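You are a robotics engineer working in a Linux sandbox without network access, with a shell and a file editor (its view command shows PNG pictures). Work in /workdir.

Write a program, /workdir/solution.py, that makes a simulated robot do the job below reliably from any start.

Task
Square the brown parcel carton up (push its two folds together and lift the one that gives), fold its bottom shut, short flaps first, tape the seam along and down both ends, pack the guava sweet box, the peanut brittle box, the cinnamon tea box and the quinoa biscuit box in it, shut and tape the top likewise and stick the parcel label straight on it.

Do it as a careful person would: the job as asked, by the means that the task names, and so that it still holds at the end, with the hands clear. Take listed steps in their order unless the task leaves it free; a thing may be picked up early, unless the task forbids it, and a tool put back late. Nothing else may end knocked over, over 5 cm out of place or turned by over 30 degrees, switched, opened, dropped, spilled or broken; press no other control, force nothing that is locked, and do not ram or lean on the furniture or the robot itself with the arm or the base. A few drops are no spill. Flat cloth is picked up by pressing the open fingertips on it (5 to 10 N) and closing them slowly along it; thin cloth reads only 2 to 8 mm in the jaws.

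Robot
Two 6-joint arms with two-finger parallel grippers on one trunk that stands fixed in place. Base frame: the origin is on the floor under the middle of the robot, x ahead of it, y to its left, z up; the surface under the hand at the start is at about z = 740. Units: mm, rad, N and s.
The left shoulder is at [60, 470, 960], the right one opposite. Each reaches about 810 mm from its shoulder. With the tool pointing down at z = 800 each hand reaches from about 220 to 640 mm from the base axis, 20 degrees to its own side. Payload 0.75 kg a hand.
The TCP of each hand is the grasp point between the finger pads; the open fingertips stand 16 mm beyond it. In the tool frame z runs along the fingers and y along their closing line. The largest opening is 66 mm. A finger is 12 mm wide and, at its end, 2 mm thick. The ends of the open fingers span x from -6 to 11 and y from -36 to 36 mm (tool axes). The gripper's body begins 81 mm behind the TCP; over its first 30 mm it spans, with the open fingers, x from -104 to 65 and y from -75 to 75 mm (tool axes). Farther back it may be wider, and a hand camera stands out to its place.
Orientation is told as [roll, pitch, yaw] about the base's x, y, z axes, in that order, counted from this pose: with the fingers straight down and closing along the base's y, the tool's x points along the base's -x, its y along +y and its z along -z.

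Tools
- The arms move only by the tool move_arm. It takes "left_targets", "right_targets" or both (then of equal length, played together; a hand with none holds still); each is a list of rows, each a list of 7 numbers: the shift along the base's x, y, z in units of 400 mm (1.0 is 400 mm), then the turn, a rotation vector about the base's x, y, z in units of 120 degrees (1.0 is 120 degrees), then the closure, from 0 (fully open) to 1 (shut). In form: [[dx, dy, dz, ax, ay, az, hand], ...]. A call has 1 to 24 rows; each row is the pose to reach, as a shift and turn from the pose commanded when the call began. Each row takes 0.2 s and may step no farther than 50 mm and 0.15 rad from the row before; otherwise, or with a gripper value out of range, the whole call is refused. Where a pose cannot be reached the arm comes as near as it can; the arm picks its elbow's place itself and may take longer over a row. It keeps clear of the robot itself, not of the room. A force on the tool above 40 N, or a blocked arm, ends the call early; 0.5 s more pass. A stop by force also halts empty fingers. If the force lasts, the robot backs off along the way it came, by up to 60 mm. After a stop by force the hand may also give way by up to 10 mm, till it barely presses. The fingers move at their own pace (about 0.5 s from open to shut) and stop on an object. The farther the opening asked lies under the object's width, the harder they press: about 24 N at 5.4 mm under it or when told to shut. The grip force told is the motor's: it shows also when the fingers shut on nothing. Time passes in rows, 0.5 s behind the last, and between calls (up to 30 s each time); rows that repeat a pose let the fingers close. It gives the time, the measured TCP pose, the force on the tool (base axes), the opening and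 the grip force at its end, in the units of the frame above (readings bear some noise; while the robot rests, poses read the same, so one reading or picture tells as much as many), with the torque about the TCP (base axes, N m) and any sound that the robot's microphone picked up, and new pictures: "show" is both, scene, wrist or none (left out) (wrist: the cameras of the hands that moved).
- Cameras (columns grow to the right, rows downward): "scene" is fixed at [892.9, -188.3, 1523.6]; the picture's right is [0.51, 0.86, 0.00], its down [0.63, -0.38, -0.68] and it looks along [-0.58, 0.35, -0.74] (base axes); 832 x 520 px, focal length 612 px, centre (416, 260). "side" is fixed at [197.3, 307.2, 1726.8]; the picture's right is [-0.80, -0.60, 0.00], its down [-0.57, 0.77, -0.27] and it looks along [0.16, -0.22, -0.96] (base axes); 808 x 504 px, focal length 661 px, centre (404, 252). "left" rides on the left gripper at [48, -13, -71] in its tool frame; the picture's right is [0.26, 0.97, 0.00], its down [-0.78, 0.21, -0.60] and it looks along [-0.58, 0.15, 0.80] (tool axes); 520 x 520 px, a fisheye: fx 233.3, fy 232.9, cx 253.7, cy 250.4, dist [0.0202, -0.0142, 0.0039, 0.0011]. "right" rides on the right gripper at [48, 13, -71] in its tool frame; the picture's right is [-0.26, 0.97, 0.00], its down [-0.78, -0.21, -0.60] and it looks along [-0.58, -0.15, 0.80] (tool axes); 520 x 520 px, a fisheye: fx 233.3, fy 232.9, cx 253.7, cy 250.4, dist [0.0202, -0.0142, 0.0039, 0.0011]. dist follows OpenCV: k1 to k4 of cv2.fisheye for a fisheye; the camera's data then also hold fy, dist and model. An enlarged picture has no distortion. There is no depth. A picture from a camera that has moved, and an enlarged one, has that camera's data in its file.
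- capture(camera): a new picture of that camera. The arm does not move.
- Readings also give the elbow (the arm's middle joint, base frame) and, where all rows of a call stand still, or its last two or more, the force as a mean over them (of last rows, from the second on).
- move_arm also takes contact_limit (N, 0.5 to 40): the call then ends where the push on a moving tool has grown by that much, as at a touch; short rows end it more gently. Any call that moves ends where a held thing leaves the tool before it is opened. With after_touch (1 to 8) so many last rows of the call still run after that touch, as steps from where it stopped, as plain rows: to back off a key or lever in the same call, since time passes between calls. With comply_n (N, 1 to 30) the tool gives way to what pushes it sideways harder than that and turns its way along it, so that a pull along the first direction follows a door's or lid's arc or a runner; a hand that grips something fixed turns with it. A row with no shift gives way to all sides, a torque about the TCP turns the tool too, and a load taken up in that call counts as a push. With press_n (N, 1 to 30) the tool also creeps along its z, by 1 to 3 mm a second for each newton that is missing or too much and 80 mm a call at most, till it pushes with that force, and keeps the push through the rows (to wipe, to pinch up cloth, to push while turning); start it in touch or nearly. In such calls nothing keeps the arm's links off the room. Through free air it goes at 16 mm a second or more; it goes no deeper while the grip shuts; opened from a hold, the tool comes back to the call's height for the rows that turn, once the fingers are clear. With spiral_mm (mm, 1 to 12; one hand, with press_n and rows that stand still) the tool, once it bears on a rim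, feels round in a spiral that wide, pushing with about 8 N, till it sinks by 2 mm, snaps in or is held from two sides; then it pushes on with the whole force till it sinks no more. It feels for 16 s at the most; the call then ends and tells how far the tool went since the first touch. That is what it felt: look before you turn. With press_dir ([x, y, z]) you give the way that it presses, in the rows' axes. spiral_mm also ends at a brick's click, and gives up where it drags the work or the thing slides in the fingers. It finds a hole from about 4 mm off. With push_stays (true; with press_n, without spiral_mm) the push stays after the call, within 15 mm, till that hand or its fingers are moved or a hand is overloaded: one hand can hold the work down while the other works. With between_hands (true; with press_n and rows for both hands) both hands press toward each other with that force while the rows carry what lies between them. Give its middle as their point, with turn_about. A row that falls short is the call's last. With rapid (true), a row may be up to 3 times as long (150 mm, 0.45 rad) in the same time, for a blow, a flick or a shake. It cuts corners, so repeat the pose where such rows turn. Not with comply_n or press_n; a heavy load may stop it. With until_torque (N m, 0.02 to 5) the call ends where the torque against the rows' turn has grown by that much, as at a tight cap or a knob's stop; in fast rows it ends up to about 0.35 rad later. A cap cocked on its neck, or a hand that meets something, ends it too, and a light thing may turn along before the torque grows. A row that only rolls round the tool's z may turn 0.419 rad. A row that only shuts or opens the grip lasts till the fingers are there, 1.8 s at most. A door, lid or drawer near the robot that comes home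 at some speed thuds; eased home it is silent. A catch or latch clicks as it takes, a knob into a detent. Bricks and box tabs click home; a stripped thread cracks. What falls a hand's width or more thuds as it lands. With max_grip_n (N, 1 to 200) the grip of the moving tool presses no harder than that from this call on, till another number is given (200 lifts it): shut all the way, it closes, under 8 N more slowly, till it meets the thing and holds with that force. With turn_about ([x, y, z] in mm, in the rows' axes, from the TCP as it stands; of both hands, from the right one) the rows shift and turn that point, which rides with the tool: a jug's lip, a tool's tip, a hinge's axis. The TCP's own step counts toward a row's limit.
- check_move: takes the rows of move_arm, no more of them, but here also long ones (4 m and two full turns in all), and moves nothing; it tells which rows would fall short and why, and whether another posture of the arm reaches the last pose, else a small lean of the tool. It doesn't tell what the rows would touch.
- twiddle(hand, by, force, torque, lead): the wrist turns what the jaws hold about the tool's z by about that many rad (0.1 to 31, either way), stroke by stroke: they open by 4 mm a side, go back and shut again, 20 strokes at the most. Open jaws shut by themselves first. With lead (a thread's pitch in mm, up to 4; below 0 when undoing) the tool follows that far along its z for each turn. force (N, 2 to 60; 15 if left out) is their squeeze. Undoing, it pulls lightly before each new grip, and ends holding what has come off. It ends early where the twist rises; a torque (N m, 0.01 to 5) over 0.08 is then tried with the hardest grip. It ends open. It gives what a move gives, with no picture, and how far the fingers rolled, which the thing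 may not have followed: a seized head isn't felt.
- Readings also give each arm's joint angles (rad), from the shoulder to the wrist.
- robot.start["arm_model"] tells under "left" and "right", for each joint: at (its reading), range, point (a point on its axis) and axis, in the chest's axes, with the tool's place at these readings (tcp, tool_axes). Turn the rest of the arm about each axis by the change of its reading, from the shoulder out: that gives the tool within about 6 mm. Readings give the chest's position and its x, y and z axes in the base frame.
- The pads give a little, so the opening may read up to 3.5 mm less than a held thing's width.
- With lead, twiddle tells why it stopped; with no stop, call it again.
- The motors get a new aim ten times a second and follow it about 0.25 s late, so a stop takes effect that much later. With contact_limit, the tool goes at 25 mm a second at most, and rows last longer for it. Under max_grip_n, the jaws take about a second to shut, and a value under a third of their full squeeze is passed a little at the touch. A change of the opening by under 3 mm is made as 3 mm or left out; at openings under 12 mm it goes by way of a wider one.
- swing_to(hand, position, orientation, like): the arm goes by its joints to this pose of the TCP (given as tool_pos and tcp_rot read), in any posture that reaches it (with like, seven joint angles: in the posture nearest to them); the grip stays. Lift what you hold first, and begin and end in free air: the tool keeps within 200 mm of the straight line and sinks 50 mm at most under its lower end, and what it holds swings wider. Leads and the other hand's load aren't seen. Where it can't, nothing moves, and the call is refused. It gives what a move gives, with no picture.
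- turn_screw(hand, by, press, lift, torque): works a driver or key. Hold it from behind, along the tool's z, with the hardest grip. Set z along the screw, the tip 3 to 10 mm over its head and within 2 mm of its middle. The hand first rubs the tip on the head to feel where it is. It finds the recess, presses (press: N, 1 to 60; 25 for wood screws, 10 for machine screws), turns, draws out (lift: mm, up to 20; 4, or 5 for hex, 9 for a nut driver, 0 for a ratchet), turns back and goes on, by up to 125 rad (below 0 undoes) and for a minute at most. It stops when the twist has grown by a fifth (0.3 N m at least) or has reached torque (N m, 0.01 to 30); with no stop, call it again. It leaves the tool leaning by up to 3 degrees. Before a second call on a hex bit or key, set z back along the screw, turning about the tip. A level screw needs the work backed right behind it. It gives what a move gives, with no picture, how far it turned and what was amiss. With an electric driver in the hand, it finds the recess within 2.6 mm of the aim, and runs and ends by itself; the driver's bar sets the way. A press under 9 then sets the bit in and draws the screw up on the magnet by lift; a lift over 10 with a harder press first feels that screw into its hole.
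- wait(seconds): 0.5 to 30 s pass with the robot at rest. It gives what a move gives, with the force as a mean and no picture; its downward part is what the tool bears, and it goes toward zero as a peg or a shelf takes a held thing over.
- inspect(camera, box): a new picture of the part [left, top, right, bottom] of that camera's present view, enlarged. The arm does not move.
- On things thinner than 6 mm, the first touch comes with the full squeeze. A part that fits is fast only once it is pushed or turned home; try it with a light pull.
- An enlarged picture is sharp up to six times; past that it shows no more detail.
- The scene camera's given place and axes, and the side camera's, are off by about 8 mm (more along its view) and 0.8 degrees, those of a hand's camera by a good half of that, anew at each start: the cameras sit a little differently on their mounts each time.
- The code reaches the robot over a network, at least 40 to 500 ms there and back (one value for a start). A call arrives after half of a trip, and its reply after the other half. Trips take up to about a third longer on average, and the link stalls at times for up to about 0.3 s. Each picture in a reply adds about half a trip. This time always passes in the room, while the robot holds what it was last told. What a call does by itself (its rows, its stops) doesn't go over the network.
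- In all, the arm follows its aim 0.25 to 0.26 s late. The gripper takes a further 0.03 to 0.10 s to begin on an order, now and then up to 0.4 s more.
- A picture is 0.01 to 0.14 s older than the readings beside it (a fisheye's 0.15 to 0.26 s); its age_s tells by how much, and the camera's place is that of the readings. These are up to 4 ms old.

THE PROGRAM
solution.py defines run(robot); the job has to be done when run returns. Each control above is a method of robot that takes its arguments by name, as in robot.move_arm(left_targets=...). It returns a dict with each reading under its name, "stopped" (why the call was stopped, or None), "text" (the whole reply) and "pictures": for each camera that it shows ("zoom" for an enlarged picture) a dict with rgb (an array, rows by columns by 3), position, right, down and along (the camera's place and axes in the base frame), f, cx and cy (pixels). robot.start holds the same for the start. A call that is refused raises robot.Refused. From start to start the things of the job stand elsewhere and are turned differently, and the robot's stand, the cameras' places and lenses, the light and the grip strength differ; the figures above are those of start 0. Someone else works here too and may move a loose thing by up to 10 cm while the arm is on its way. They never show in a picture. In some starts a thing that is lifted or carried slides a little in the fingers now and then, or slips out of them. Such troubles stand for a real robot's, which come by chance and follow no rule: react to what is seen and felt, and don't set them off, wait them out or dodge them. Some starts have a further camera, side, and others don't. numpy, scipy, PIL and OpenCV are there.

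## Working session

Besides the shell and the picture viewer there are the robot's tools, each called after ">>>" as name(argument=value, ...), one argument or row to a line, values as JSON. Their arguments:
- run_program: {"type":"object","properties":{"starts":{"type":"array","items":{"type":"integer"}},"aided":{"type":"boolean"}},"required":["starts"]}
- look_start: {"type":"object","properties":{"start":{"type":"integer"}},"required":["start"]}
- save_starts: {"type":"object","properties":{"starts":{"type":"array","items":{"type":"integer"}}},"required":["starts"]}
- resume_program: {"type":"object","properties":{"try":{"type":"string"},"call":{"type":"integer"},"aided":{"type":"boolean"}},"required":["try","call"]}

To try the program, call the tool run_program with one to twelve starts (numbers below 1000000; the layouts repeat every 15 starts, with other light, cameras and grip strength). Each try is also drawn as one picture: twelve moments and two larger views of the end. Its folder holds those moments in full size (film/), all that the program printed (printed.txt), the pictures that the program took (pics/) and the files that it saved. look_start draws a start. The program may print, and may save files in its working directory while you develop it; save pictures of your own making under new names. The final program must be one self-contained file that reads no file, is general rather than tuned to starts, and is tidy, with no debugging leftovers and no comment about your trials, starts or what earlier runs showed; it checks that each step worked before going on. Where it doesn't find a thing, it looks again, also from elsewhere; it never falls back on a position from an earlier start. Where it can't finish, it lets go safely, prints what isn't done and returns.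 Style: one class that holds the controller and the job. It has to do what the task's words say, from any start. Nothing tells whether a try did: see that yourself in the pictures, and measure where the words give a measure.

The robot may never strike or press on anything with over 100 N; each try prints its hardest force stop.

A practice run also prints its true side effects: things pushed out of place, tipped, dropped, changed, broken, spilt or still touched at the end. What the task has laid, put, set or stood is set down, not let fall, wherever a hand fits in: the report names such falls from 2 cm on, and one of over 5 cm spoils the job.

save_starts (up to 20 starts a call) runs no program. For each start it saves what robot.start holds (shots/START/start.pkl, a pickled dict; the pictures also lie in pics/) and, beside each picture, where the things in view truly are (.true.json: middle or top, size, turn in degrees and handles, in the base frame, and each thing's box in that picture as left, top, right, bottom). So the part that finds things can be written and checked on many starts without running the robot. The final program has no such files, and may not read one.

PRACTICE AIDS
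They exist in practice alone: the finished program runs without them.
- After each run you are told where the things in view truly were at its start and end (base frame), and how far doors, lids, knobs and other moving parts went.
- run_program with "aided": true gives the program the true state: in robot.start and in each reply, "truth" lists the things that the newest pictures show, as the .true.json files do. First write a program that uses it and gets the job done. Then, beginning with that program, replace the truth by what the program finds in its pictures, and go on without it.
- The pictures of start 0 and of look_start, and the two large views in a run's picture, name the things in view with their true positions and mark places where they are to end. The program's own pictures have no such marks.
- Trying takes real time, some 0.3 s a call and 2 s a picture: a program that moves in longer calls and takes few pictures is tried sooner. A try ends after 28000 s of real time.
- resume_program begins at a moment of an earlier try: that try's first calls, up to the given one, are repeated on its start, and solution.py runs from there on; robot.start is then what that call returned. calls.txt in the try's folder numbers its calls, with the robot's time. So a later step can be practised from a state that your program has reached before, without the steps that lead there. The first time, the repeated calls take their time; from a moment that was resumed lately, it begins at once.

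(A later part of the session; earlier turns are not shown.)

```bash
cd /workdir && cat src/30_carton.py
```

```text
    # ------------------------------------------------------------------ squaring and turning the carton

    def touch(self, point, R, push=None, grip=None, spot=TIP, place=None):
        """A waypoint that is told in the carton's frame, with heights from its rim."""
        place = self.places["carton"] if place is None else place
        M = turn(Z, place[2])
        return reaching(placed(place, point + self.rim * Z), M @ R, spot, grip=grip,
                        push=None if push is None else M @ push)

    def square(self):
        """Brings the flat carton to where both hands get at its folds, and opens it. Tells whether it is square."""
        angles = (2, 20, 40, 55, 70, 84, 96)
        angle = angles[self.locate("carton", [tube_shape(a) for a in angles])]
        if angle > 80:
            return True
        place = self.places["carton"]

        def room(hand, spot, beat=-np.inf):
            poses = [(angle, 0, 7, 55), (angle, 0, 7, -8), *((more, 0) for more in (angle, 30, 55, 90, 140) if more >= angle)]
            return max((self.room(hand, [self.at_fold(hand, skew, spot, *pose) for pose in poses],
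                                  ("carton", "table", *HANDS), SHUT, beat=beat) - abs(skew) / 30, skew) for skew in (0, -30, 30))

        rooms, skews = zip(*(room(h, place) for h in HANDS))
        best = min(*rooms, place[0] + 0.6 * min(place[2], 0) - 378) + 3, None
        if angle == 2 and best[0] < 9:
            spots = np.array([(x - 0.6 * min(yaw, 0), y, yaw)
                              for x, y, yaw in product((390, 405, 420, 440), range(170, 320, 10), (-33, -25, -15, -5, 5))])
            for spot in spots[np.argsort(np.linalg.norm((spots - place) * vec(1, 1, 4), axis=1))]:
                sweep = (place + (spot - place) * f for f in (0.5, 0.75, 1))
                score = min(18, *(self.free_space("carton", there, tube_shape(2)) + 5 for there in sweep))
                for h in HANDS:
                    score = min(score, room(h, spot, best[0])[0]) if score > best[0] else score
                best = max(best, (score, spot), key=lambda pair: pair[0])
        if best[1] is None:
            self.push_folds(angle, skews)
        else:
            self.slide(best[1])
        return False

    def slide(self, goal):
        """Slides the flat carton between two fingertips to a place, or half the way if they have no room for more."""
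        place = self.places["carton"]

        def path(hand, share, x, form):
            inward, steps = side_of(hand) * Y, []
            for f, gap, up, force in ((0, 10, 70, 0), (0, 9, 8, 0), (0, 7, 0, 0), (0, -3, 0, 0), (0, 0, 0, 6), (0.33, 0, 0, 6),
                                      (0.67, 0, 0, 6), (1, 0, 0, 6), (1, 0, 0, 0), (1, 8, 2, 0), (1, 10, 70, 0)):
                now = place + (goal - place) * f * share
                steps.append(self.touch(vec(x, 0, up + 4 + 1.5 * side_of(hand)) - (186 + gap) * inward, turn(Z, -now[2]) @ slanted(*form),
                                        force * inward, SHUT, place=now))
            return steps

        def forms(hand):
            return product((28, 15, 42, 56), [side_of(hand) * way for way in (90, 60, 30, 0)], (180, 135, 225, 90, 270))

        checks = dict(skip=("carton", *HANDS), grip=SHUT)
        share, x, form = self.choose("right", lambda form: path("right", *form),
                                     product((1, 0.5), (-15, -95), forms("right")), 8.0, **checks)
        paths = [path("left", share, x, self.choose("left", lambda form: path("left", share, x, form), forms("left"), **checks)),
                 path("right", share, x, form)]
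        for h, steps in zip(HANDS, paths):
            self.travel(h, steps)
        self.confirm("carton", HANDS)
        self.move(*(steps[1] for steps in paths), pace=15)
        self.move(*(steps[2:-1] for steps in paths), pace=7)
        self.move(*(steps[-1] for steps in paths))
        self.note("carton", place + (goal - place) * share, tube_shape(2))

    def at_fold(self, hand, skew, place, angle, force, gap=0.0, rise=0.0):
        """The waypoint at which a hand's fingertips press on its fold, with the walls at an angle (degrees).
        They meet it at the very crease, or the flat carton would lock. Past the square the left fold is lifted."""
        wall, skew = min(angle, 90), skew * np.interp(angle, (30, 80), (1, 0))
        c, s = np.cos(np.radians(wall)), np.sin(np.radians(wall))
        gap += abs(skew) / 20
        left, right = vec(0, 112 + 75 * c + gap, 0.5), vec(0, -112 - 75 * c - gap, 3.8 + 150 * s + wall / 90)
        left = vec(0, -108, 4) + turn(X, angle - wall) @ (left - vec(0, -108, 4))
        way, shift = unit(right - left), vec(0, DRIFT * (c - 1), rise)
        if hand == "left":
            R = slanted(np.interp(angle, (40, 85), (32, 45)), skew - 90, -90)
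            return self.touch(left + shift, R, force * (way if angle > 90 else -Y), SHUT, place=place)
        return self.touch(right + shift, slanted(28 + 0.42 * wall, skew + 90, 90), -force * way, SHUT, place=place)

    def push_folds(self, start, skews):
        """Pushes the two folds together, lifts the right one, and bends on so far that the walls spring back square."""
        place = self.places["carton"] - 6 * heading(self.places["carton"][2] + 90)

        def way(hand, *poses):
            return [self.at_fold(hand, skews[hand == "right"], place, max(angle, start), *more) for angle, *more in poses]

        def both(*poses, **options):
            self.move(*(way(h, *poses) for h in HANDS), **options)

        for h, gap in zip(HANDS, (13, 7)):
            self.travel(h, way(h, (2, 0, gap, 55), (2, 0), (30, 0), (55, 0), (90, 0), (140, 0)))
        self.confirm("carton", HANDS)
        if start == 2:
            self.feel_table("right", *way("right", (2, 0, 7, 20), (2, 0, 7, -8.3)))
        self.settle("right", *way("right", (2, 0, 0, 20), (2, 0)))
        self.move(way("left", (2, 0, 13, 8)), pace=15)
        self.move(way("left", (2, 0, 12), (2, 0, -3)), pace=3, dwell=2)
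        if start < 30:
            both((2, 4), (2, 8), dwell=4)
            both((5, 8), (6, 12), (6, 14), (11, 14), pace=2, dwell=1)
        both((20, 12), (30, 9), (45, 7), pace=7, dwell=1)
        if abs((self.lag("left") - self.lag("right")) @ unit(self.pose("left")[0] - self.pose("right")[0]) - 1) > 12:
            raise Trouble("the folds do not give")
        both((55, 7), (65, 6), (75, 6), (90, 5), pace=7, dwell=1)
        both((100, 6), (110, 6), pace=7, dwell=1)
        both((120, 6), (130, 6), (140, 6), pace=7, dwell=2)
        both((130, 5), (120, 4), (110, 3), (100, 3), (90, 2), pace=7, dwell=1)
        both((90, 0, 25), (90, 0, 35, 50), pace=10)
        self.note("carton", place - DRIFT * heading(place[2] + 90), tube_shape(84))

    def raising(self, place, rim, goal):
        """The waypoints with which the left hand stands the lying carton up."""
        pinch, middle = vec(-71.5, -6 * (rim == INVERTED), 155), placed(place, 79 * Z)

        def path(form):
            R = tool_axes(heading(form[0]), y=form[1] * Z)
            steps = [self.touch(pinch - back * R[:, 2] + up * Z, turn(heading(form[0] + 90), 9) @ R, grip=OPEN, place=place)
                     for back, up in ((66 / R[0, 2], 17), (25, 16), (0, 0))]
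            level = self.touch(pinch, R, place=place)
            for f, up in ((0, 25), (0.2, 22), (0.4, 22), (0.6, 22), (0.8, 22), (1, 18), (1, -1)):
                now, tilt = place + (goal - place) * f, np.radians(90 * f)
                M = turn(Z, now[2]) @ turn(Y, 90 * f) @ turn(Z, -place[2])
                centre = placed(now, (up + (rim - 50.5) * np.sin(tilt) + 79 * np.cos(tilt)) * Z)
                steps.append(Step(centre + M @ (level.p - middle), M @ level.R))
            return steps + [Step(steps[-1].p - 95 * steps[-1].R[:, 2], steps[-1].R)]

        return path(self.choose("left", path, product((25, 35, 15, 0, -15, 45), (1, -1)), skip=("carton", "right")))

    def stand_up(self, lying, rim, goal):
        """Takes the lying carton by its upper near flap and stands it on its far end. Tells whether it stands."""
        standing = standing_shape(rim, 0, 0, 0, 0)
        if self.locate("carton", [lying, standing]) == 1:
            self.rim = rim
            return True
        self.rim = 0.0
        steps = self.raising(self.places["carton"], rim, goal)
        self.make_way("right")
        self.travel("left", steps)
        self.confirm("carton", ["left"])
        self.move(steps[1:3], pace=15, dwell=2)
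        self.grasp("left", "carton", 1.0, 9.0)
        self.move(steps[3], pace=6)
        self.move(steps[4:-2], pace=20, dwell=2)
        self.move(steps[-2], pace=5, dwell=2)
        self.release("left", 0.6)
        self.move(steps[-1])
        self.note("carton", goal, standing)
        return False

    def tip_over(self):
        """Lays the inverted carton on its side, open end near, between both hands. Tells whether it lies."""
        lying = tube_shape(90, 179.0)
        if self.locate("carton", [standing_shape(INVERTED, 90, 90, 90, 90), lying]) == 1:
            return True

        def path(hand, form):
            inward, steps = side_of(hand) * Y, []
            for tilt, up, gap, force in ((0, 30, 30, 0), (0, 0, 8, 0), (0, 0, 0, 9), (0, 15, 0, 9), (15, 15, 0, 9),
                                         (30, 15, 0, 9), (45, 15, 0, 9), (60, 15, 0, 9), (75, 15, 0, 9), (90, 15, 0, 9),
                                         (90, -2, 0, 9), (90, 0, 3, 0), (90, 20, 30, 0)):
                height = up + 126.5 * np.cos(np.radians(tilt)) + 79 * np.sin(np.radians(tilt)) - INVERTED
                side = turn(Y, tilt + form[1]) @ -Z
                R = tool_axes(inward - side * np.tan(np.radians(form[0])), x=side)
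                point = height * Z + turn(Y, tilt) @ vec(-44, 0, 15) - (114 + gap + form[0] / 10) * inward
                steps.append(self.touch(point, R, force * inward, 0.3, FINGERTIP * Z))
            return steps

        paths = []
        for h in HANDS:
            forms = product((0, 12), range(-45, 315, 30))
            paths.append(path(h, self.choose(h, lambda form: path(h, form), forms, skip=("carton", *HANDS), grip=0.3)))
            self.travel(h, paths[-1])
        for part, pace in ((slice(1, 2), 15), (slice(2, 3), 3), (slice(3, 4), 6), (slice(4, 10), 12), (slice(10, 11), 5),
                           (slice(11, 12), 3), (slice(12, 13), 15)):
            self.move(*(steps[part] for steps in paths), pace=pace, spin=0.08, dwell=1)
        self.note("carton", self.places["carton"], lying)
        return False

    def shift_carton(self, goal, flap):
        """Slides the standing carton to a place by a flap that stands up."""
        place, shape, out = self.places["carton"], self.shapes["carton"], vec(*FLAPS[flap], 0)
        pinch = out * vec(77, 112, 0) + 26 * Z
        way = turn(Z, -place[2]) @ vec(*(goal - place)[:2], 0)
        drag = (0.7 + 0.5 * len(self.packed)) * unit(way)

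        def path(form):
            R, M = tool_axes(leaning(np.cross(Z, out), form[0]), y=form[1] * out), turn(Z, goal[2] - place[2])
            return [self.touch(pinch - 85 * R[:, 2], R, grip=0.4), self.touch(pinch, R),
                    self.touch(way + M @ pinch, M @ R, drag), self.touch(way + M @ (pinch - 85 * R[:, 2]), M @ R)]

        steps = path(self.choose("left", path, product((0, -20, 20), (1, -1)), skip=("carton", "right")))
        self.travel("left", steps)
        self.move(steps[1], pace=12, dwell=1)
        self.grasp("left", "carton", 1.0, 6.0)
        self.move([Step(push=steps[2].push), steps[2], Step(push=0 * Z)], pace=8, spin=0.05, dwell=1)
        self.release("left", 0.4)
        self.move(steps[3])
        self.note("carton", goal, shape)

    # ------------------------------------------------------------------ flaps

    def on(self, flap, angle, radius, R, off=1.0, along=0.0, force=0.0, down=0.0, grip=SHUT):
        """The waypoint at which the fingertips push on a flap."""
        point, normal = on_flap(flap, angle, radius, along)
        return self.touch(point + off * normal, R, -force * normal - down * Z, grip)

    def centred(self, goal, flap):
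        """Tells whether the standing carton is at a place; slides it there if not."""
        off = self.places["carton"] - goal
        if np.linalg.norm(off[:2]) < 12 and abs(off[2]) < 5:
            return True
        self.shift_carton(goal, flap)
        return False

    def fold_short(self):
        """Folds both short flaps in, each against the other's push; spread fingertips keep the carton from skewing.
        Tells whether they are folded."""
        states = ((0, 0), (45, 45), (45, 0), (0, 45))
        state = states[self.locate("carton", [standing_shape(self.rim, *angles, 0, 0) for angles in states])]
        if all(state):
            return True
        if not self.centred(STATION, "near" if state[0] else "left"):
            return False
        arc = [(angle, radius - angle / 30, 1, 2 + angle / 45) for angle, radius, _ in FLAP_ARC]
        arc = [(0, 62, 25, 0), (0, 62, 5, 0), *arc, (50, 50, 2, 0), (30, 80, 30, 0), (0, 110, 25, 0)]
        paths = [[self.on(h, angle, radius, slanted(max(80 - angle, 60), 90 * side_of(h), 0), off, force=force, grip=0.15)
                  for angle, radius, off, force in arc] for h in HANDS]
        for h, steps in zip(HANDS, paths):
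            self.travel(h, steps)
        self.move(*(steps[1:3] for steps in paths), pace=5, dwell=1)
        self.move(*(steps[3:-3] for steps in paths), pace=5, spin=0.06, dwell=2)
        self.move(*(steps[-3:] for steps in paths), pace=15)
        self.note("carton", self.places["carton"], standing_shape(self.rim, 45, 45, 0, 0))
        return False

    def crease_short(self, flap):
        """Bends a short flap on into the carton, so that it stays low: one finger pushes it, the other backs the wall."""
        self.locate("carton")
        steps = [self.touch(vec(35, (width / 2 - outer) * side_of(flap), up), slanted(18, 0, 180), -force * Z, 1 - width / 66)
                 for outer, width, up, force in ((125, 55, 105, 0), (125, 55, 52, 0), (123, 55, -11, 3), (118, 55, -18, 4),
                                                 (116, 47, -25, 5), (115, 39, -30, 5), (114, 31, -34, 5))]
        self.travel("left", steps)
        self.move(steps[1], pace=20)
        self.move(steps[2], pace=7, dwell=1)
        if self.lag("left")[2] > 6:
            raise Trouble("a finger has come down on the rim")
        self.move(steps[3:], pace=6, dwell=3)
        bent = self.lag("left")[2] < 10 and self.width("left") < 38
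        self.move([steps[3], steps[2], steps[0]], pace=12)
        angles = (SHORT_REST, 45 if flap == "left" else SHORT_REST)
        self.note("carton", self.places["carton"], standing_shape(self.rim, *angles, 0, 0))
        return bent

    def push_flap(self, hand, arc, share, down):
        """One hand follows a flap's arc, while the other presses down and bears a share of the push."""
        for step in arc:
            self.move(**{hand: step, HANDS[hand == "left"]: Step(push=-share * step.push * vec(1, 1, 0) - down * Z)}, pace=6)
            if self.lag(hand) @ unit(step.push) < -16:
                raise Trouble("a long flap is jammed")

    def fold_long(self):
        """Folds the long flaps over the short ones, which the open left fingers hold down meanwhile."""
        states = ((0, 0), (0, LONG_REST), (LONG_REST, LONG_REST))
        shapes = [standing_shape(self.rim, SHORT_REST, SHORT_REST, *angles) for angles in states]
        state = states[self.locate("carton", shapes)]
        if state[0]:
            return True
        if not self.centred(STATION, "far" if state[1] else "near"):
            return False
        wedge, upright, near, far = vec(47, 0, -16), slanted(4, 0, 180), slanted(60, 60, 210), slanted(38, -114, 225)
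        over = self.touch(wedge - 125 * upright[:, 2], upright, 0 * Z, OPEN)
        near_arc = [self.on("near", angle, radius, near, 1, -62, force) for angle, radius, force in FLAP_ARC]
        far_arc = [self.on("far", angle, radius, far, 1, -15, force, 1) for angle, radius, force in FLAP_ARC]
        self.travel("left", [over, self.touch(wedge, upright), *far_arc])
        self.travel("right", [self.on("near", 0, 62, near, 18, -62), *near_arc])
        self.move(self.touch(wedge - 40 * upright[:, 2], upright))
        self.move(self.touch(wedge, upright, -4 * Z), pace=5, dwell=2)
        self.push_flap("right", near_arc, 1.0, 4)
        self.move(right=Step(push=-10 * Z), dwell=2)
        self.note("carton", self.places["carton"], shapes[1])
        self.move(Step(grip=0.3), dwell=2)
        self.move(over._replace(grip=0.3), pace=15)
        self.move([self.on("far", 0, radius, far, off, -15) for radius, off in ((100, -15), (96, 12), (62, 12))])
        self.push_flap("left", far_arc, 0.7, 10)
        self.move(Step(push=-6 * Z), dwell=2)
        self.move(*([self.on(flap, 50, 52, R, 2, along), self.on(flap, 45, 70, R, 38, along)]
                    for flap, R, along in (("far", far, -15), ("near", near, -62))), pace=10)
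        self.note("carton", self.places["carton"], shapes[2])
        return False
```

```bash
cd /workdir && cat src/15_sight.py src/20_survey.py src/40_tape.py
```

```text
    # ------------------------------------------------------------------ finding things

    def unhidden(self, view):
        """The rays of a view's pixels in the base frame, and which pixels the arms leave free."""
        if "free" not in view:
            rows, columns = view["rgb"].shape[:2]
            pixels = np.stack(np.meshgrid(np.arange(columns), np.arange(rows)), -1)
            rays = (camera_rays(view, pixels) @ view["R"].T).astype(np.float32)
            free = (np.linalg.norm(pixels - view["centre"], axis=-1) < 1.1 * view["focal"][0])
            for hand, q, grip in view["arms"]:
                for *centre, radius in self.balls(hand, q + self.zero[hand], grip, loaded=hand != view["hand"]):
                    way = centre - view["p"]
                    distance = np.linalg.norm(way)
                    if distance > radius + 22:
                        free &= rays @ way.astype(np.float32) < np.sqrt(distance ** 2 - (radius + 2) ** 2)
            view["rays"], view["free"] = rays, free
        return view["rays"], view["free"]

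    def balance(self, hand, views):
        """Takes a camera's colour cast from the grey table, the coolest of the common colours on it."""
        spots = np.stack(np.meshgrid(np.arange(350, 600, 10.0), np.arange(-500, 800, 10.0), TABLE), -1).reshape(-1, 3)
        colours = []
        for view in views:
            columns, rows = np.clip(project(view, spots), 0, len(view["rgb"]) - 1).astype(int).T
            colours += [c / c.mean() for c in view["rgb"][rows, columns][self.unhidden(view)[1][rows, columns]]
                        if 60 < c.min() and c.max() < 235]
        colours.sort(key=lambda c: c[0] / c[2])
        self.tint[hand] = np.median(colours[len(colours) // 10:len(colours) * 4 // 10], 0)

    def evidence(self, view, colour):
        """For each pixel, how far it speaks for (up to 1) or against (down to -1) a colour; glare says nothing."""
        rgb, free = cv2.GaussianBlur(view["rgb"].astype(np.float32), (0, 0), 0.7), self.unhidden(view)[1]
        if colour is None:
            return np.clip((rgb.min(2) - 225) / 10, -1, 1) * free
        cast = 1 + (self.tint[view["hand"]] - 1) * np.clip((255 - rgb) / 90, 0, 1)
        hue, saturation, value = cv2.split(cv2.cvtColor((rgb / cast).astype(np.float32), cv2.COLOR_RGB2HSV))
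        match = np.minimum((colour[1] - np.abs(wrap(hue - colour[0]))) / 4, (saturation - colour[2]) / 0.1)
        return np.clip(match, np.clip((rgb.min(2) - 220) / 20, -1, 0), 1) * np.clip((value - 20) / 25, 0, 1) * free

    def learn(self, view, faces):
        """The same, from the colours that a view has just inside and just outside the outline of some faces."""
        mask, free = self.silhouette(view, faces), self.unhidden(view)[1]
        depth = cv2.distanceTransform(mask, cv2.DIST_L2, 3) - cv2.distanceTransform(1 - mask, cv2.DIST_L2, 3)
        bins = (np.sqrt(view["rgb"] / 256) * 32).astype(int) @ (1024, 32, 1)
        inside, outside = (ndimage.gaussian_filter(np.bincount(bins[zone & free], minlength=32 ** 3)
                                                   .reshape(32, 32, 32) / (np.sum(zone & free) + 50), 0.7).ravel()
                           for zone in ((depth > 2) & (depth < 40), (depth < -2) & (depth > -18)))
        return ((inside - outside) / (inside + outside + 1e-4))[bins].astype(np.float32) * free

    @staticmethod
    def silhouette(view, faces):
        mask = np.zeros(view["rgb"].shape[:2], np.uint8)
        for face in np.round(16 * np.clip(project(view, faces), -500, 1000)).astype(np.int32):
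            cv2.fillPoly(mask, [face], 1, shift=4)
        return mask

    def agreement(self, views, maps, faces):
        """The evidence inside the silhouettes of some faces."""
        masks = (self.silhouette(view, faces) for view in views)
        return sum(cv2.mean(evidence, mask)[0] * cv2.countNonZero(mask) for evidence, mask in zip(maps, masks))

    def sharpness(self, views, maps, faces):
        """How clearly the outline of some faces shows: 1 at best, 0 or less where it doesn't."""
        contrast, length = 0.0, 150.0
        for view, evidence in zip(views, maps):
            mask, brush = self.silhouette(view, faces), np.ones((9, 9), np.uint8)
            band = 2.0 * mask - cv2.erode(mask, brush) - cv2.dilate(mask, brush)
            contrast, length = contrast + (band * evidence).sum(), length + np.abs(band * evidence).sum()
        return contrast / length

    @staticmethod
    def climb(merit, start, steps, finest):
        """The nearest maximum of a function, by trying steps that are halved in turn."""
        best, steps = (merit(start), start), np.diag(steps)
        while steps[0, 0] >= finest:
            before = best[0]
            for step in steps:
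                best = max([best] + [(merit(x), x) for x in (best[1] + step, best[1] - step)], key=lambda t: t[0])
            if best[0] <= before:
                steps = steps / 2
        return best

    def search(self, views, maps, shape, near, radius):
        """The place in a circle at which a shape fits best, as seen from above."""
        cell, reach = 5.0, np.linalg.norm(shape[..., :2], axis=-1).max() + 20
        half, count = int(reach / cell), int((radius + reach) / cell)
        x, y = np.meshgrid(*(c + cell * np.arange(-count, count + 1) for c in near[:2]))
        plane = np.stack([x, y, np.full_like(x, TABLE + shape[..., 2].max())], -1)
        seen = [cv2.remap(evidence, project(view, plane).astype(np.float32), None, cv2.INTER_LINEAR)
                for view, evidence in zip(views, maps)]
        above = sum(seen) / (sum(map(np.abs, seen)) + 0.5)
        allowed, found = np.hypot(x - near[0], y - near[1]) <= radius, []
        for yaw in range(-90, 90, 9):
            template = np.zeros((2 * half + 1,) * 2, np.uint8)
            for face in np.round(placed((0, 0, yaw), shape)[..., :2] / cell + half).astype(np.int32):
                cv2.fillPoly(template, [face], 1)
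            ring = cv2.dilate(template, np.ones((7, 7), np.uint8)) - template
            score = cv2.filter2D(above, -1, template / template.sum() - 0.6 * ring / ring.sum()) - 9 * ~allowed
            found.append((score.max(), x.flat[score.argmax()], y.flat[score.argmax()], yaw))
        return vec(*max(found)[1:])

    def fit(self, views, maps, shapes, starts):
        """Where one of some shapes agrees best with the evidence, and which."""
        return max(((*self.climb(lambda place: self.agreement(views, maps, placed(place, shape)),
                                 start, vec(4, 4, 2), 0.25), index)
                    for index, shape in enumerate(shapes) for start in starts), key=lambda fit: fit[0])[1:]

    def find(self, name, views, shapes, radius=130.0):
        """Finds a thing around its noted place and tells which of some shapes it has; None if it doesn't show."""
        maps, near = [self.evidence(view, COLOURS[name]) for view in views], self.places[name]
        place, index = self.fit(views, maps, shapes, [near, self.search(views, maps, self.shapes[name], near, radius)])
        faces = placed(place, shapes[index])
        self.share = (self.agreement(views, [np.maximum(evidence, 0) for evidence in maps], faces)
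                 / (self.agreement(views, [np.abs(evidence) for evidence in maps], faces) + 200))
        maps = [self.learn(view, faces) for view in views]
        place, index = self.fit(views, maps, shapes, [place])
        self.quality = self.sharpness(views, maps, placed(place, shapes[index]))
        if self.quality < 0.45 or self.share < 0.2:
            return None
        self.note(name, vec(*place[:2], near[2] + wrap(place[2] - near[2], 180)), shapes[index])
        return index

    def note(self, name, place, shape):
        self.places[name], self.shapes[name] = vec(*place), shape
        self.things[name] = [bounds(place, part) for part in BULK.get(name, [shape])]

    def watch(self, hand, target, distance=330.0, way=None, leans=(25, 40, 55, 10)):
        """Takes a hand to where its camera sees a point well."""
        way = bearing(target - self.shoulder(hand)) if way is None else way

        def path(form):
            R = slanted(form[1], way + form[0], 180)
            return [reaching(target - form[2] * R[:, 2], R, CAMERA, grip=OPEN)]

        forms = product((0, 20, -20, 45, -45), leans, (distance, distance + 60))
        self.travel(hand, path(self.choose(hand, path, forms, enough=25.0, grip=OPEN, fingers=True)))

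    def locate(self, name, shapes=None, hands=HANDS):
        """Looks for a thing, from other sides and farther off if need be, and tells which shape it has."""
        target, near = self.things[name][0].centre, 180 + 0.9 * np.linalg.norm(self.things[name][0].half)
        for swing in (0, 35, -35):
            for h in hands:
                self.watch(h, target, near + 2 * abs(swing), bearing(target - self.shoulder(h)) + swing)
            index = self.find(name, [self.look(h) for h in hands], shapes or [self.shapes[name]], 130 + 4 * abs(swing))
            if index is not None:
                return index
        raise Trouble(f"the {name} cannot be found")

    def confirm(self, name, hands):
        """A last look from close by; raises Trouble if a thing isn't where it was."""
        place, shape, views = self.places[name], self.shapes[name], [self.look(h) for h in hands]
        if self.find(name, views, [shape]) is not None:
            maps = [self.evidence(view, COLOURS[name]) for view in views]
            before, now = placed(place, shape), placed(self.places[name], shape)
            if (np.abs(now - before).max() > 4 + 0.07 * np.abs(shape).max()
                    and self.agreement(views, maps, before) < 0.93 * self.agreement(views, maps, now)):
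                raise Trouble(f"the {name} has moved")
            self.note(name, place, shape)

    # ------------------------------------------------------------------ survey

    def tour(self):
        """Looks at the table with both hands from many sides and calibrates on those pictures."""
        self.move(*(Step(vec(330, -300 * side_of(h), 1040), DOWN, joints=True) for h in HANDS))
        for h in HANDS:
            self.sync(h)
        views = []
        for pair in zip(*TOUR.values()):
            self.move(*(Step(vec(x, y, z), turn(np.cross(heading(way), Z), lean) @ turn(Z, spin) @ DOWN, joints=True)
                        for x, y, z, lean, way, spin in pair), dwell=2)
            views += [self.look(h) for h in HANDS]
        if self.calibrate(views) < 300:
            raise Trouble("the cameras' pictures do not fit together")
        for h in HANDS:
            self.aim[h] = self.aim[h] + self.zero[h]
            self.balance(h, [view for view in views if view["hand"] == h])
        return views

    def survey(self):
        """Finds all things of the job."""
        views = self.tour()
        wanted = [("carton", tube_shape(2), 200, "left"), ("gun", GUN_HANDLE, 500, "left"),
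                  ("label", label_shape(LABEL_HEIGHT), 0, "right")]
        for name, shape, y, hand in wanted + [(name, goods_shape(name, BOARD), -130, "right") for name in GOODS]:
            self.note(name, (440, y, 0), shape)
            if self.find(name, views, [shape], 330) is None:
                self.locate(name, hands=[hand])
        self.keep_off(max(625.0, 15 + placed(self.places["carton"], self.shapes["carton"])[..., 0].max()))
        places = np.array([self.places[name] for name in GOODS])
        yaw = bearing(sum(heading(2 * place[2]) for place in places)) / 2
        self.note("board", (*places[:, :2].mean(0), yaw), block((-110, -85, 0), (110, 85, BOARD)))
        return True

    def free_space(self, name, place, shape):
        """How far a shape at a place stays from all other things."""
        points = placed(place, shape).reshape(-1, 3)
        return min(distance_to(boxes, points).min() for other, boxes in self.things.items()
                   if other not in (name, "table"))

    # ------------------------------------------------------------------ tape

    def taped(self):
        """Looks at the seam from both ends and tells for each half whether tape covers it and runs down the end."""
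        shapes = [standing_shape(self.rim, 90, 90, angle, angle) for angle in (90, LONG_REST)]
        if self.locate("carton", shapes) == 1:
            return False, False
        place, views = self.places["carton"], []
        for h in HANDS:
            self.watch(h, placed(place, vec(0, -70 * side_of(h), self.rim)), 270, place[2] + 90 * side_of(h), (45, 58))
            views.append(self.look(h))
        return tuple(self.tape_shows(view, -side_of(h)) for h, view in zip(HANDS, views))

    def tape_shows(self, view, end):
        spots = [(y, 2) for y in range(5, 106, 10)] + [(114, -z) for z in (8, 18, 28, 38)]
        points = np.array([[[x, end * y, self.rim + z] for x in range(-60, 61, 6)] for y, z in spots], float)
        pixels = project(view, placed(self.places["carton"], points)).astype(np.float32)
        red, _, blue = cv2.remap(view["rgb"], pixels, None, cv2.INTER_LINEAR).astype(float).transpose(2, 0, 1)
        depth = np.log((red + 8) / (blue + 8))
        beside = np.median(np.c_[depth[:, :4], depth[:, -4:]], axis=1)
        self.bands = np.minimum(depth[:, 8:10].mean(1), depth[:, 11:13].mean(1)) - beside
        return bool(np.all(self.bands > 0.12))

    def take_gun(self):
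        """Takes the gun by its handle; it droops till the handle's end rests on the gripper."""
        def path(form):
            place = self.places["gun"]
            return [Step(placed(place, GUN_GRASP + up * Z), slanted(form[1], place[2] + form[0], 0)) for up in (85, 0)]

        self.locate("gun", hands=["left"])
        forms = product((0, 4, -4, 8, -8), (42, 34, 50, 26))
        above, grasp = path(self.choose("left", path, forms, 10.0, skip=("gun",)))
        self.travel("left", [above._replace(grip=0.2), grasp])
        self.confirm("gun", ["left"])
        self.move(grasp, pace=12, dwell=2)
        self.grasp("left", "gun", 16, 27, (above, grasp))
        self.hold, self.holding["left"] = GUN_HOLD, self.holding["left"]._replace(down=unit((-0.15, 0, 1)))
        origin, axes = gun_in_hand(self.hold)
        self.load["left"] = np.c_[origin + GUN_BALLS[:, :3] @ axes.T, GUN_BALLS[:, 3]]
        del self.things["gun"]
        self.move(above._replace(push=GUN_WEIGHT * Z), pace=12)

    def see_gun(self):
        """Sees by its red hub how the gun sits in the hand."""
        view = self.look("left")
        red, (p, R) = self.evidence(view, COLOURS["gun"]), view["tool"]
        hub = np.array([[GUN_HUB + 37.5 * heading(degrees) for degrees in range(0, 360, 15)]])

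        def merit(hold):
            origin, axes = gun_in_hand(hold)
            return (self.agreement([view], [red], p + (origin + hub @ axes.T) @ R.T)
                    - 40 * np.sum(((hold - GUN_HOLD) / vec(12, 3, 4, 5)) ** 2))

        self.quality, self.hold = self.climb(merit, self.hold, vec(4, 2, 2, 2), 0.25)
        if self.quality < 2000:
            raise Trouble("the tape gun has shifted in the hand")

    def roll(self, y, z, slant, force=0.0, normal=Z):
        """The waypoint that has the gun's roller over the seam, its handle slanted to the left by some degrees."""
        origin, axes = gun_in_hand(self.hold)
        gun = turn(Y, np.interp(slant, (-24, -12), (-4, 0))) @ turn(X, -slant) @ np.stack([-Z, -Y, -X], 1)
        return self.touch(vec(0, y, z), gun @ axes.T, GUN_WEIGHT * Z - force * normal, spot=origin + axes @ GUN_ROLLER)

    def tape(self):
        """Tapes the halves of the seam that lack tape. Tells whether none does."""
        halves = self.taped()
        if all(halves):
            return True
        self.take_gun()
        for done, half in zip(halves, (self.tape_left, self.tape_right)):
            if not done:
                half()
                self.move(right=[Step(self.aimed("right")[0] + 15 * Z, push=0 * Z),
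                                 Step(self.aimed("right")[0] + vec(-15, -35, 55))], pace=12)
                self.note("carton", self.places["carton"], standing_shape(self.rim, 90, 90, 90, 90))
        self.put_back("left")
        return False

    def tape_left(self):
        """The right hand holds both flaps down; the roller runs from the middle to the left end and down it."""
        hold, R = vec(0, -88, 2), slanted(54, 90, 0)
        down = [self.touch(hold + vec(0, back, up), R, -force * Z, grip)
                for back, up, force, grip in ((-20, 95, 0, 0.05), (0, 52, 0, 0.05), (0, 35, 2, 0.05), (0, 18, 4, 0.2),
                                              (0, 0, 10, 0.3))]
        self.travel("left", [self.roll(150, 110, 20), self.roll(0, 14, 10), self.roll(124, -48, 85)])
        self.see_gun()
        self.travel("right", down)
        self.move(right=down[1], pace=15)
        self.move(right=down[2:], pace=6, dwell=2)
        if self.lag("right")[2] > 12:
            raise Trouble("the flaps do not go down")
        self.move([self.roll(40, 60, 12), self.roll(4, 26, 10)], pace=20)
        self.move(self.roll(4, 14, 10, 6), pace=4, dwell=1)
        self.move([self.roll(80, 14, 10, 6), self.roll(104, 14, 40, 6)], pace=6, spin=0.06, dwell=1)
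        edge = [(vec(0, np.sin(a), np.cos(a)), slant, force)
                for a, slant, force in ((0, 55, 4), (0.52, 65, 3), (1.05, 75, 3), (1.57, 85, 5))]
        self.move([self.roll(109 + 14.5 * n[1], 14.5 * n[2], slant, force, n) for n, slant, force in edge],
                  pace=3, spin=0.06, dwell=1)
        self.move([self.roll(123, z, 85, 6, Y) for z in (-8, -48)], pace=4, dwell=1)
        self.move([self.roll(150, -46, 75), self.roll(200, 20, 50), self.roll(240, 70, 25)], pace=12)

    def tape_right(self):
        """The right hand holds the near flap; the roller runs up the right end, then on along the seam."""
        def twist():
            return vec(*self.reading["left_wrist_torque"]) @ self.pose("left")[1][:, 2]

        hold, R = vec(-58, -75, 2), slanted(58, 48, 20)
        down = [self.touch(hold + vec(back, back, up), R, -force * Z, 0.7)
                for back, up, force in ((-15, 50, 0), (0, 12, 0), (0, 0, 12))]
        self.travel("left", [self.roll(150, 110, 20), self.roll(0, 40, 10), self.roll(-134, -46, -24)])
        self.see_gun()
        self.travel("right", down)
        self.move(right=down[1:], pace=7, dwell=2)
        self.move([self.roll(*where) for where in ((0, 45, 10), (-100, 34, 0), (-135, 22, -12), (-140, -13, -24),
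                                                   (-134, -46, -24))], pace=15, dwell=1)
        free, y = twist(), -110.0
        self.move(self.roll(y, -46, -24, 8, -Y), pace=3, dwell=1)
        for z in (-46, -46, -34, -22, -10, 0):
            y += np.clip(3.5 * (5 - (free - twist()) / 0.1), -4, 6)
            self.move(self.roll(y, z, -24, 8, -Y), pace=3, dwell=1)
        self.move([self.roll(-130, 2, -24), self.roll(-122, 20, -10), self.roll(-104, 22, 5)], pace=6)
        self.move(self.roll(-104, 14, 10, 6), pace=3, dwell=1)
        self.move(self.roll(35, 14, 10, 6), pace=8, dwell=1)
        self.move([self.roll(45, 42, 10), self.roll(120, 100, 20), self.roll(220, 110, 20)], pace=15)
```

```bash
cd /workdir && cat src/50_pack.py src/60_run.py; cat dv.py; cat solution.py
```

```text
    # ------------------------------------------------------------------ packing

    @staticmethod
    def by_box(box, form, up=0.0, aside=0 * Z, grip=None):
        """The waypoint at which a hand holds a box: form is its lean, the end it faces and its shift from the middle."""
        lean, end, shift = form
        along, top = end * box.axes[:, 0], box.axes[:, 2]
        R = tool_axes(along * np.tan(np.radians(lean)) - top, x=along)
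        return reaching(box.centre - shift * along + (box.half[2] - 20) * top + up * Z + aside, R, FINGERTIP * Z, grip=grip)

    def box_at(self, name, place, foot):
        return level_box(placed(place, (foot + GOODS[name][2] / 2) * Z), place[2], GOODS[name])

    def slot(self, name, form):
        """The waypoints that lower a box, tilted clear of the flaps, into its quarter of the carton."""
        far, left = list(product((1, -1), (1, -1)))[list(GOODS).index(name)]
        place, half = self.places["carton"], vec(*GOODS[name]) / 2
        M = turn(Z, place[2]) @ turn(Y, -21 * far)
        foot = placed(place, vec(19 * far, 48 * left, CARTON_FLOOR))
        box = Box(foot + M @ vec(far * half[1], 0, half[2]), M @ turn(Z, 90 * left), half)
        return [self.by_box(box, (form[0], 1, form[2]), up, out * far * heading(place[2]))
                for up, out in ((205, -10), (140, -10), (105, 5), (85, 5), (55, -4), (35, -4), (12, 0), (-1, 0))]

    def carry(self, hand, name, box, form, steps):
        """Takes a box and sets it down along some waypoints."""
        grasp = [self.by_box(box, form, 60, grip=OPEN), self.by_box(box, form)]
        self.travel(hand, grasp)
        self.confirm(name, [hand])
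        self.move(**{hand: grasp[1]}, pace=12, dwell=2)
        width = GOODS[name][1]
        self.grasp(hand, name, width - 7, width + 5, grasp, max_grip_n=8)
        del self.things[name]
        ends = [box.centre + end * (box.half[0] - 20) * box.axes[:, 0] for end in (1, -1)]
        self.load[hand] = np.c_[(ends - grasp[1].p) @ grasp[1].R, (32, 32)]
        self.move(**{hand: self.by_box(box, form, 60)}, pace=15)
        self.travel(hand, steps)
        self.move(**{hand: steps[1:-1]}, pace=12, dwell=1)
        self.move(**{hand: steps[-1]}, pace=4, dwell=2)
        self.release(hand, 1 - (width + 7) / 66)
        self.move(**{hand: [Step(steps[-1].p + 30 * Z), steps[0]]}, pace=15)

    def pack(self, name):
        """Brings a box a step nearer to its place in the carton. Tells whether it is there."""
        self.locate("carton")
        if not self.centred(PACKING, "left"):
            return False
        finder = "left" if self.places[name][1] > 20 else "right"
        self.make_way(HANDS[finder == "left"])
        foot = (BOARD, 0.0)[self.locate(name, [goods_shape(name, BOARD), goods_shape(name, 0.0)], [finder])]
        box, forms = self.box_at(name, self.places[name], foot), [(10, 1, 12), (10, -1, 12)]

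        def room(hand, box, form):
            return self.room(hand, [self.by_box(box, form, 60), self.by_box(box, form)], (name, *HANDS), OPEN, True, 0)

        form = max(forms, key=lambda form: room("left", box, form))
        if room("left", box, form) < 5:
            self.hand_over(name, box, lambda box: max(room("left", box, form) for form in forms), room)
            return False
        self.make_way("right")
        self.carry("left", name, box, form, self.slot(name, form))
        self.packed.append(name)
        return True

    def hand_over(self, name, box, suits, room):
        """The right hand sets a box down where the left one can take it."""
        spots = [vec(*spot) for spot in product((385, 410), (90, 70, 110, 50), (100, 70, 130))]
        spots = [spot for spot in spots if self.free_space(name, spot, goods_shape(name, 0.0)) > 8]
        boxes = [(spot, self.box_at(name, spot, 0.0)) for spot in spots]
        boxes = [(suits(there), spot, there) for spot, there in boxes]
        best = -np.inf, None
        for shift, lean, end in product((0, 16, -16), (0, 15, -15, 28, -28), (1, -1)):
            here = room("right", box, (lean, end, shift))
            for (fits, spot, there), other in product(boxes, (1, -1)):
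                if min(here, fits, 8) > best[0]:
                    score = min(here, fits, 8, room("right", there, (lean, other, shift)))
                    best = max(best, (score, ((lean, end, shift), spot, there, (lean, other, shift))), key=lambda t: t[0])
        if best[0] < 0:
            raise Trouble(f"neither hand can take the {name}")
        form, spot, there, last = best[1]
        self.make_way("left")
        self.carry("right", name, box, form, [self.by_box(there, last, up) for up in (60, 12, -1)])
        self.note(name, spot, goods_shape(name, 0.0))

    # ------------------------------------------------------------------ label

    @staticmethod
    def label_pinch(form, pitch):
        """The tool's orientation in the label's frame: form is the hand, its skew (degrees) and its upper finger."""
        return turn(Y, pitch) @ tool_axes(heading(form[1]), y=form[2] * Z)

    def label_taking(self, form):
        place = self.places["label"]
        R, spot = turn(Z, place[2]) @ self.label_pinch(form, 15), placed(place, vec(-43, 0, LABEL_HEIGHT))
        return ([reaching(spot - back * R[:, 2] + up * Z, R, grip=0.55) for back, up in ((50, 10), (25, 0), (0, 0))]
                + [reaching(spot - back * heading(place[2]) + up * Z, R) for back, up in ((10, 3), (40, 15), (45, 110))])

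    def label_laying(self, form):
        way = side_of(form[0])
        return [self.touch(vec(LABEL_SPOT, way * y, z), turn(Z, 90 * way) @ self.label_pinch(form, pitch))
                for y, z, pitch in ((-27, 90, 15), (-27, 50, 15), (-35, 32, 20), (-40, 17, 26), (-43, 11, 28),
                                    (-85, 10, 28), (-130, 60, 28))]

    def stick_label(self):
        """One hand draws the label off its feeder and lays it on the top, while the other pins it there."""
        self.locate("carton")
        self.make_way("left")
        self.locate("label", hands=["right"])

        def room(form):
            return min(20, self.ease(form[0], self.label_laying(form))[0],
                       self.room(form[0], self.label_taking(form), ("label", *HANDS), 0.55)) - 0.3 * abs(form[1])

        form = max(product(HANDS, range(-30, 31, 5), (1, -1)), key=room)
        hand, other, steps = form[0], HANDS[form[0] == "left"], self.label_taking(form)
        self.make_way(other)
        self.travel(hand, steps)
        self.confirm("label", [hand])
        self.move(**{hand: steps[1:3]}, pace=8, dwell=2)
        self.grasp(hand, "label", -1.0, 4.0)
        self.load[hand] = np.array([[*(self.label_pinch(form, 15).T @ vec(x, y, -0.5 * x)), 25]
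                                    for x, y in product((35, 80), (-20, 20))])
        for step, pace in zip(steps[3:], (2, 5, 15)):
            self.move(**{hand: step}, pace=pace)
        steps = self.label_laying(form)
        self.travel(hand, steps)
        self.move(**{hand: steps[1]}, pace=12)
        self.move(**{hand: steps[2:5]}, pace=3, dwell=2)
        self.load[hand] = np.zeros((0, 4))
        pin = self.pressing(other, vec(LABEL_SPOT, 35 * side_of(hand), 0))
        self.travel(other, pin)
        self.move(**{other: pin[1:]}, pace=6, dwell=2)
        self.release(hand, 0.8)
        self.move(**{hand: steps[5]}, pace=3)
        self.move(**{hand: steps[6]}, pace=15)
        self.move(**{other: [pin[1], pin[0]]}, pace=15)
        self.make_way("right")
        for x, y in product((23, -23), (45, 0, -45)):
            press = self.pressing("left", vec(LABEL_SPOT + x, y * np.sign(x), 0), 30)
            self.travel("left", press)
            self.move(press[1:], pace=6, dwell=2)
            self.move([press[1], press[0]], pace=15)
        return True

    def pressing(self, hand, spot, above=50.0):
        """The waypoints with which the shut fingertips press on a spot of the top."""
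        def path(form):
            return [self.touch(spot + up * Z, slanted(*form), -force * Z, SHUT) for up, force in ((above, 0), (12, 0), (2, 7))]

        forms = product((15, 35, 55, 62, 68), [side_of(hand) * way for way in (90, 75, 60)], (180, 0, 90, 270))
        return path(self.choose(hand, path, forms, skip=("carton",), grip=SHUT))

    # ------------------------------------------------------------------ the job

    def grasp(self, hand, name, least, most, origin=None, **options):
        self.move(**{hand: Step(grip=SHUT)}, dwell=6, **options)
        if not least <= self.width(hand) <= most:
            raise Trouble(f"the {hand} hand has missed the {name}")
        self.holding[hand] = Held(name, self.width(hand), -self.aimed(hand)[1][2], origin)

    def release(self, hand, grip):
        self.holding.pop(hand, None)
        self.load[hand] = np.zeros((0, 4))
        self.move(**{hand: Step(grip=grip)}, dwell=3, max_grip_n=200)

    def put_back(self, hand):
        """Sets what a hand holds down where it was taken."""
        name, width, _, (above, grasp) = self.holding[hand]
        self.travel(hand, [above._replace(grip=None), grasp])
        self.move(**{hand: grasp._replace(p=grasp.p + Z, push=0 * Z)}, pace=6, dwell=2)
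        self.release(hand, max(OPEN, 1 - (width + 24) / 66))
        self.move(**{hand: above._replace(grip=None)}, pace=15)
        self.note(name, self.places[name], self.shapes[name])

    def make_way(self, hand):
        self.travel(hand, [Step(vec(300, -400 * side_of(hand), 1100), DOWN, OPEN)])

    def withdraw(self):
        """After a mishap: the hands go back the way they came, and put back what they still hold."""
        trail, self.trail = self.trail, []
        for rows in reversed(trail):
            ends = {h: np.argmin([np.abs(q - self.aim[h]).max() for q, _, _ in path]) for h, path in rows.items()}
            self.play({h: path[max(ends.values())::-1] + path[:1] for h, path in rows.items()}, {})

    def until(self, step, tries):
        """Repeats a step till it tells that its work is done."""
        reason, mishaps = "it does not come out right", 0
        while tries > 0 and mishaps < 5:
            try:
                if step():
                    return
                tries -= 1
            except Trouble as trouble:
                reason, mishaps = str(trouble), mishaps + 1
                self.withdraw()
        raise Trouble(reason)

    def steps(self):
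        """What has to be done, the step that does it and how often that may be taken."""
        def shut(end):
            return [(f"fold the {end}'s short flaps", self.fold_short, 6),
                    *((f"crease the {end}'s {h} flap", lambda h=h: self.crease_short(h), 3) for h in HANDS),
                    (f"fold the {end}'s long flaps", self.fold_long, 6), (f"tape the {end}", self.tape, 5)]

        return [("find the things", self.survey, 2), ("square the carton", self.square, 10),
                ("stand it bottom up", lambda: self.stand_up(tube_shape(84), INVERTED, STATION), 5), *shut("bottom"),
                ("lay it on its side", self.tip_over, 4),
                ("stand it upright", lambda: self.stand_up(tube_shape(90, 179.0), UPRIGHT, PACKING), 5),
                *((f"pack the {name}", lambda name=name: self.pack(name), 8) for name in GOODS), *shut("top"),
                ("stick the label on", self.stick_label, 3)]

    def work(self):
        steps = self.steps()
        for done, (_, step, tries) in enumerate(steps):
            try:
                self.until(step, tries)
            except Trouble as trouble:
                print(f"Stopped, since {trouble}. Not done:", "; ".join(what for what, *_ in steps[done:]))
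                break
        for h in HANDS:
            self.make_way(h)


def run(robot):
    ParcelPacker(robot).work()
"""dev wrapper: logging, checkpoints, truth"""
import sys,time,pickle,os,glob,copy,traceback
sys.path.insert(0,'/workdir')
from job import *
np.set_printoptions(precision=1,suppress=True,linewidth=220)
DRY=bool(os.environ.get('DRY'))
NOCK=('robot','t0','T','strict')
def true_place(T,name):
    if name=='gun':
        g=T.get('red tape gun'); return g and vec(*(g['centre']+turn(Z,g['yaw'])@vec(-86.5,-17,0))[:2],g['yaw'])
    if name=='label':
        g=T.get('parcel label'); return g and vec(*g['centre'][:2],g['yaw']+90)
    if name in GOODS:
        g=T.get(name); return g and vec(*g['centre'][:2],g['yaw'])
    th=next((T[k]['now'] if 'back' not in k else 180-T[k]['now'] for k in('c left wall','c right wall','c back wall') if k in T),90); t=np.radians(th)
    s=vec(-np.cos(t),np.sin(t),0); o=vec(np.sin(t),np.cos(t),0)
    mid={'front':-75*s-2*Y,'back':75*s+2*Y,'left':110*X+2*o,'right':-110*X-2*o}; m=[];w=[]
    for k,p in mid.items():
        n='c' if k=='front' else f'c {k} wall'
        if n in T: m.append(p); w.append(T[n]['centre'])
        for e,sg in(('top',1),('bottom',-1)):
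            n=f'c {k} {e} flap'
            if n in T: m.append(p+sg*Z*(50.5 if k in('front','back') else 47)); w.append(T[n]['pivot'])
    if len(m)<3: return None
    m=np.array(m); w=np.array(w,float); R=Rotation.align_vectors(w-w.mean(0),m-m.mean(0))[0].as_matrix()
    return vec(*(w.mean(0)-R@m.mean(0))[:2],bearing(R[:,0])-90)
def angles(T):
    g=lambda k:('%.0f'%T[k]['now'] if k in T else '?')
    return f"wall {g('c left wall')}/{g('c right wall')} "+' '.join(e[0]+':'+','.join(g(f'c {w} {e} flap') for w in('left','right','front','back')) for e in('bottom','top'))
class D(ParcelPacker):
    strict=True
    def __init__(s,robot,ck=None):
        s.t0=time.time(); s.T={}; s.ncall=0; s.stage=0; super().__init__(robot)
        if ck:
            f=ck if ck.endswith(('.ck','.pkl')) else None
            for g in ([] if f else glob.glob(f'/workdir/runs/*/{ck}*.ck')):
                r=pickle.load(open(g,'rb'))['reading']
                if np.abs(vec(*r['left_tool_pos'],*r['right_tool_pos'])-vec(*robot.start['left_tool_pos'],*robot.start['right_tool_pos'])).max()<.6 and abs(r['clock']-robot.start['clock'])<1.5: f=g
            print('resume',f); st=pickle.load(open(f,'rb')); s.__dict__.update(st[2] if f.endswith('pkl') else st); s.reading=robot.start
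    def say(s,*a): print(f'{s.ncall:4d}',*a)
    def call(s,name,**a):
        r=super().call(name,**a); s.ncall+=1
        if name!='capture': s.T={}
        for t in r.get('truth') or []: s.T[t['name'].replace('brown parcel carton','c').strip()]=t
        if r.get('stopped'): s.say('!!',r['stopped'])
        heard=[l for l in r.get('text','').split('\n') if 'heard' in l]
        if name=='move_arm':
            with open('moves.txt','a') as f:
                fr=sys._getframe(1)
                while fr.f_code.co_name in('play','move','call'): fr=fr.f_back
                print(s.ncall,fr.f_code.co_name,fr.f_lineno,*heard,end=' ',file=f)
            s.pending=[h for h in HANDS if h+'_targets' in a]
        return r
    def play(s,rows,options):
        try: super().play(rows,options)
        finally:
            with open('jl.pkl','ab') as f:
                for h in rows: pickle.dump((s.ncall,h,s.aim[h],s.slack[h],s.push[h],s.trim[h],s.joints(h),len(s.load[h]),sys._getframe(2).f_code.co_name,np.array([r[0] for r in rows[h]])),f)
            with open('moves.txt','a') as f:
                M=turn(Z,-s.places['carton'][2]) if 'carton' in s.places else np.eye(3); o=placed(s.places.get('carton',(0,0,0)),s.rim*Z)
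                for h in rows:
                    p,R=s.pose(h); print('|',h[0],M@(p+R@TIP-o),'lag',M@s.lag(h),'F',M@vec(*s.reading[h+'_wrist_force']),'w',s.width(h),end=' ',file=f)
                print(file=f)
    def look(s,hand):
        v=super().look(hand); v['n']=s.ncall
        ok,png=cv2.imencode('.png',v['rgb'][...,::-1])
        pickle.dump(({k:x for k,x in v.items() if k!='rgb'},png,s.state(),dict(s.T)),open(f'view{s.ncall:04d}.pkl','wb')); return v
    def peek(s,tag,save=False):
        r=s.call('capture',camera='scene'); t=true_place(s.T,'carton'); o=''
        if t is not None:
            M=turn(Z,-t[2])
            for h in HANDS: p,R=s.pose(h); o+=f' {h[0]} {M@(p+R@TIP-placed(t,s.rim*Z))}'
        s.say(tag,t,angles(s.T),o)
        if save: cv2.imwrite(f'{tag}.png',r['pictures']['scene']['rgb'][...,::-1])
    def state(s): return {k:v for k,v in s.__dict__.items() if k not in NOCK}|{'reading':{k:v for k,v in s.reading.items() if k not in('pictures','truth')}}
    def find(s,name,views,shapes,radius=130.0):
        pickle.dump((name,[v['n'] for v in views],shapes,radius,s.state(),dict(s.T),sys._getframe(1).f_code.co_name),open(f'find{s.ncall:04d}{name[:2]}.pkl','wb'))
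        old=s.places[name]; i=super().find(name,views,shapes,radius); t=true_place(s.T,name); e=''
        if t is not None: e=s.places[name]-t; e[2]=wrap(e[2],180)
        s.say(' ',sys._getframe(1).f_code.co_name[:4],name[:6],i,s.places[name],'moved',s.places[name]-old,'err',e,'q%.0f s%.0f'%(100*s.quality,100*s.share),angles(s.T) if name=='carton' and s.T else '')
        return i
    def slide(s,g): s.say('  slide',s.places['carton'],g); super().slide(g)
    def push_folds(s,a,k): s.say('  folds',s.places['carton'],a,k); super().push_folds(a,k)
    def see_gun(s):
        try: super().see_gun()
        finally: s.say('  hold',s.hold,'%.0f'%s.quality)
    def tape_shows(s,view,end):
        r=super().tape_shows(view,end); s.say('  tape',r,np.round(100*s.bands).astype(int)); return r
    def withdraw(s):
        s.say('TROUBLE',sys.exc_info()[1],[(f.name,f.lineno) for f in traceback.extract_tb(sys.exc_info()[2])][1:4])
        if s.strict and not any(k in str(sys.exc_info()[1]) for k in('moved','not give')): raise StopIteration
        super().withdraw()
    def go(s,last=99):
        steps=s.steps(); what='end'
        try:
            while s.stage<min(len(steps),last):
                what,step,tries=steps[s.stage]; s.say(f'== {s.stage} {what} t={s.reading["clock"]:.0f}/{time.time()-s.t0:.0f}')
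                if not DRY: pickle.dump(s.state(),open(f's{s.stage:02d}_{s.ncall}.ck','wb'))
                s.until(step,tries); s.stage+=1
            if not DRY: pickle.dump(s.state(),open(f's{s.stage:02d}_{s.ncall}.ck','wb'))
            if s.stage==len(steps): [s.make_way(h) for h in HANDS]
        except (Trouble,StopIteration) as e: s.say('FAILED',what,e)
        s.say('END stage',s.stage,f't={s.reading["clock"]:.0f}')
def quiet(robot,ck=None,last=99,strict=True,cls=None):
    """runs with the log in log.txt and only its gist printed"""
    import contextlib
    with open('log.txt','w',buffering=1) as f, contextlib.redirect_stdout(f):
        try: d=(cls or D)(robot,ck); d.strict=strict; d.go(last)
        except Exception: traceback.print_exc(file=f)
    L=open('log.txt').read().split('\n'); print('\n'.join(l[:200] for l in L if any(k in l for k in('TROUBLE','FAILED','END','Error','!!'))))
import sys; sys.path.insert(0,'/workdir')
from dv import *
class E(D):
    def push_flap(s, hand, arc, share, down):
        s.peek('w',True)
        for i,step in enumerate(arc[:5]):
            s.move(**{hand: step, HANDS[hand == "left"]: Step(push=-share * step.push * vec(1, 1, 0) - down * Z)}, pace=6)
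            s.peek(f'n{i}',True)
        s.look('left'); s.look('right')
        raise KeyError
def run(robot):
    d=E(robot,'s06')
    try: d.fold_long()
    except KeyError: pass
```

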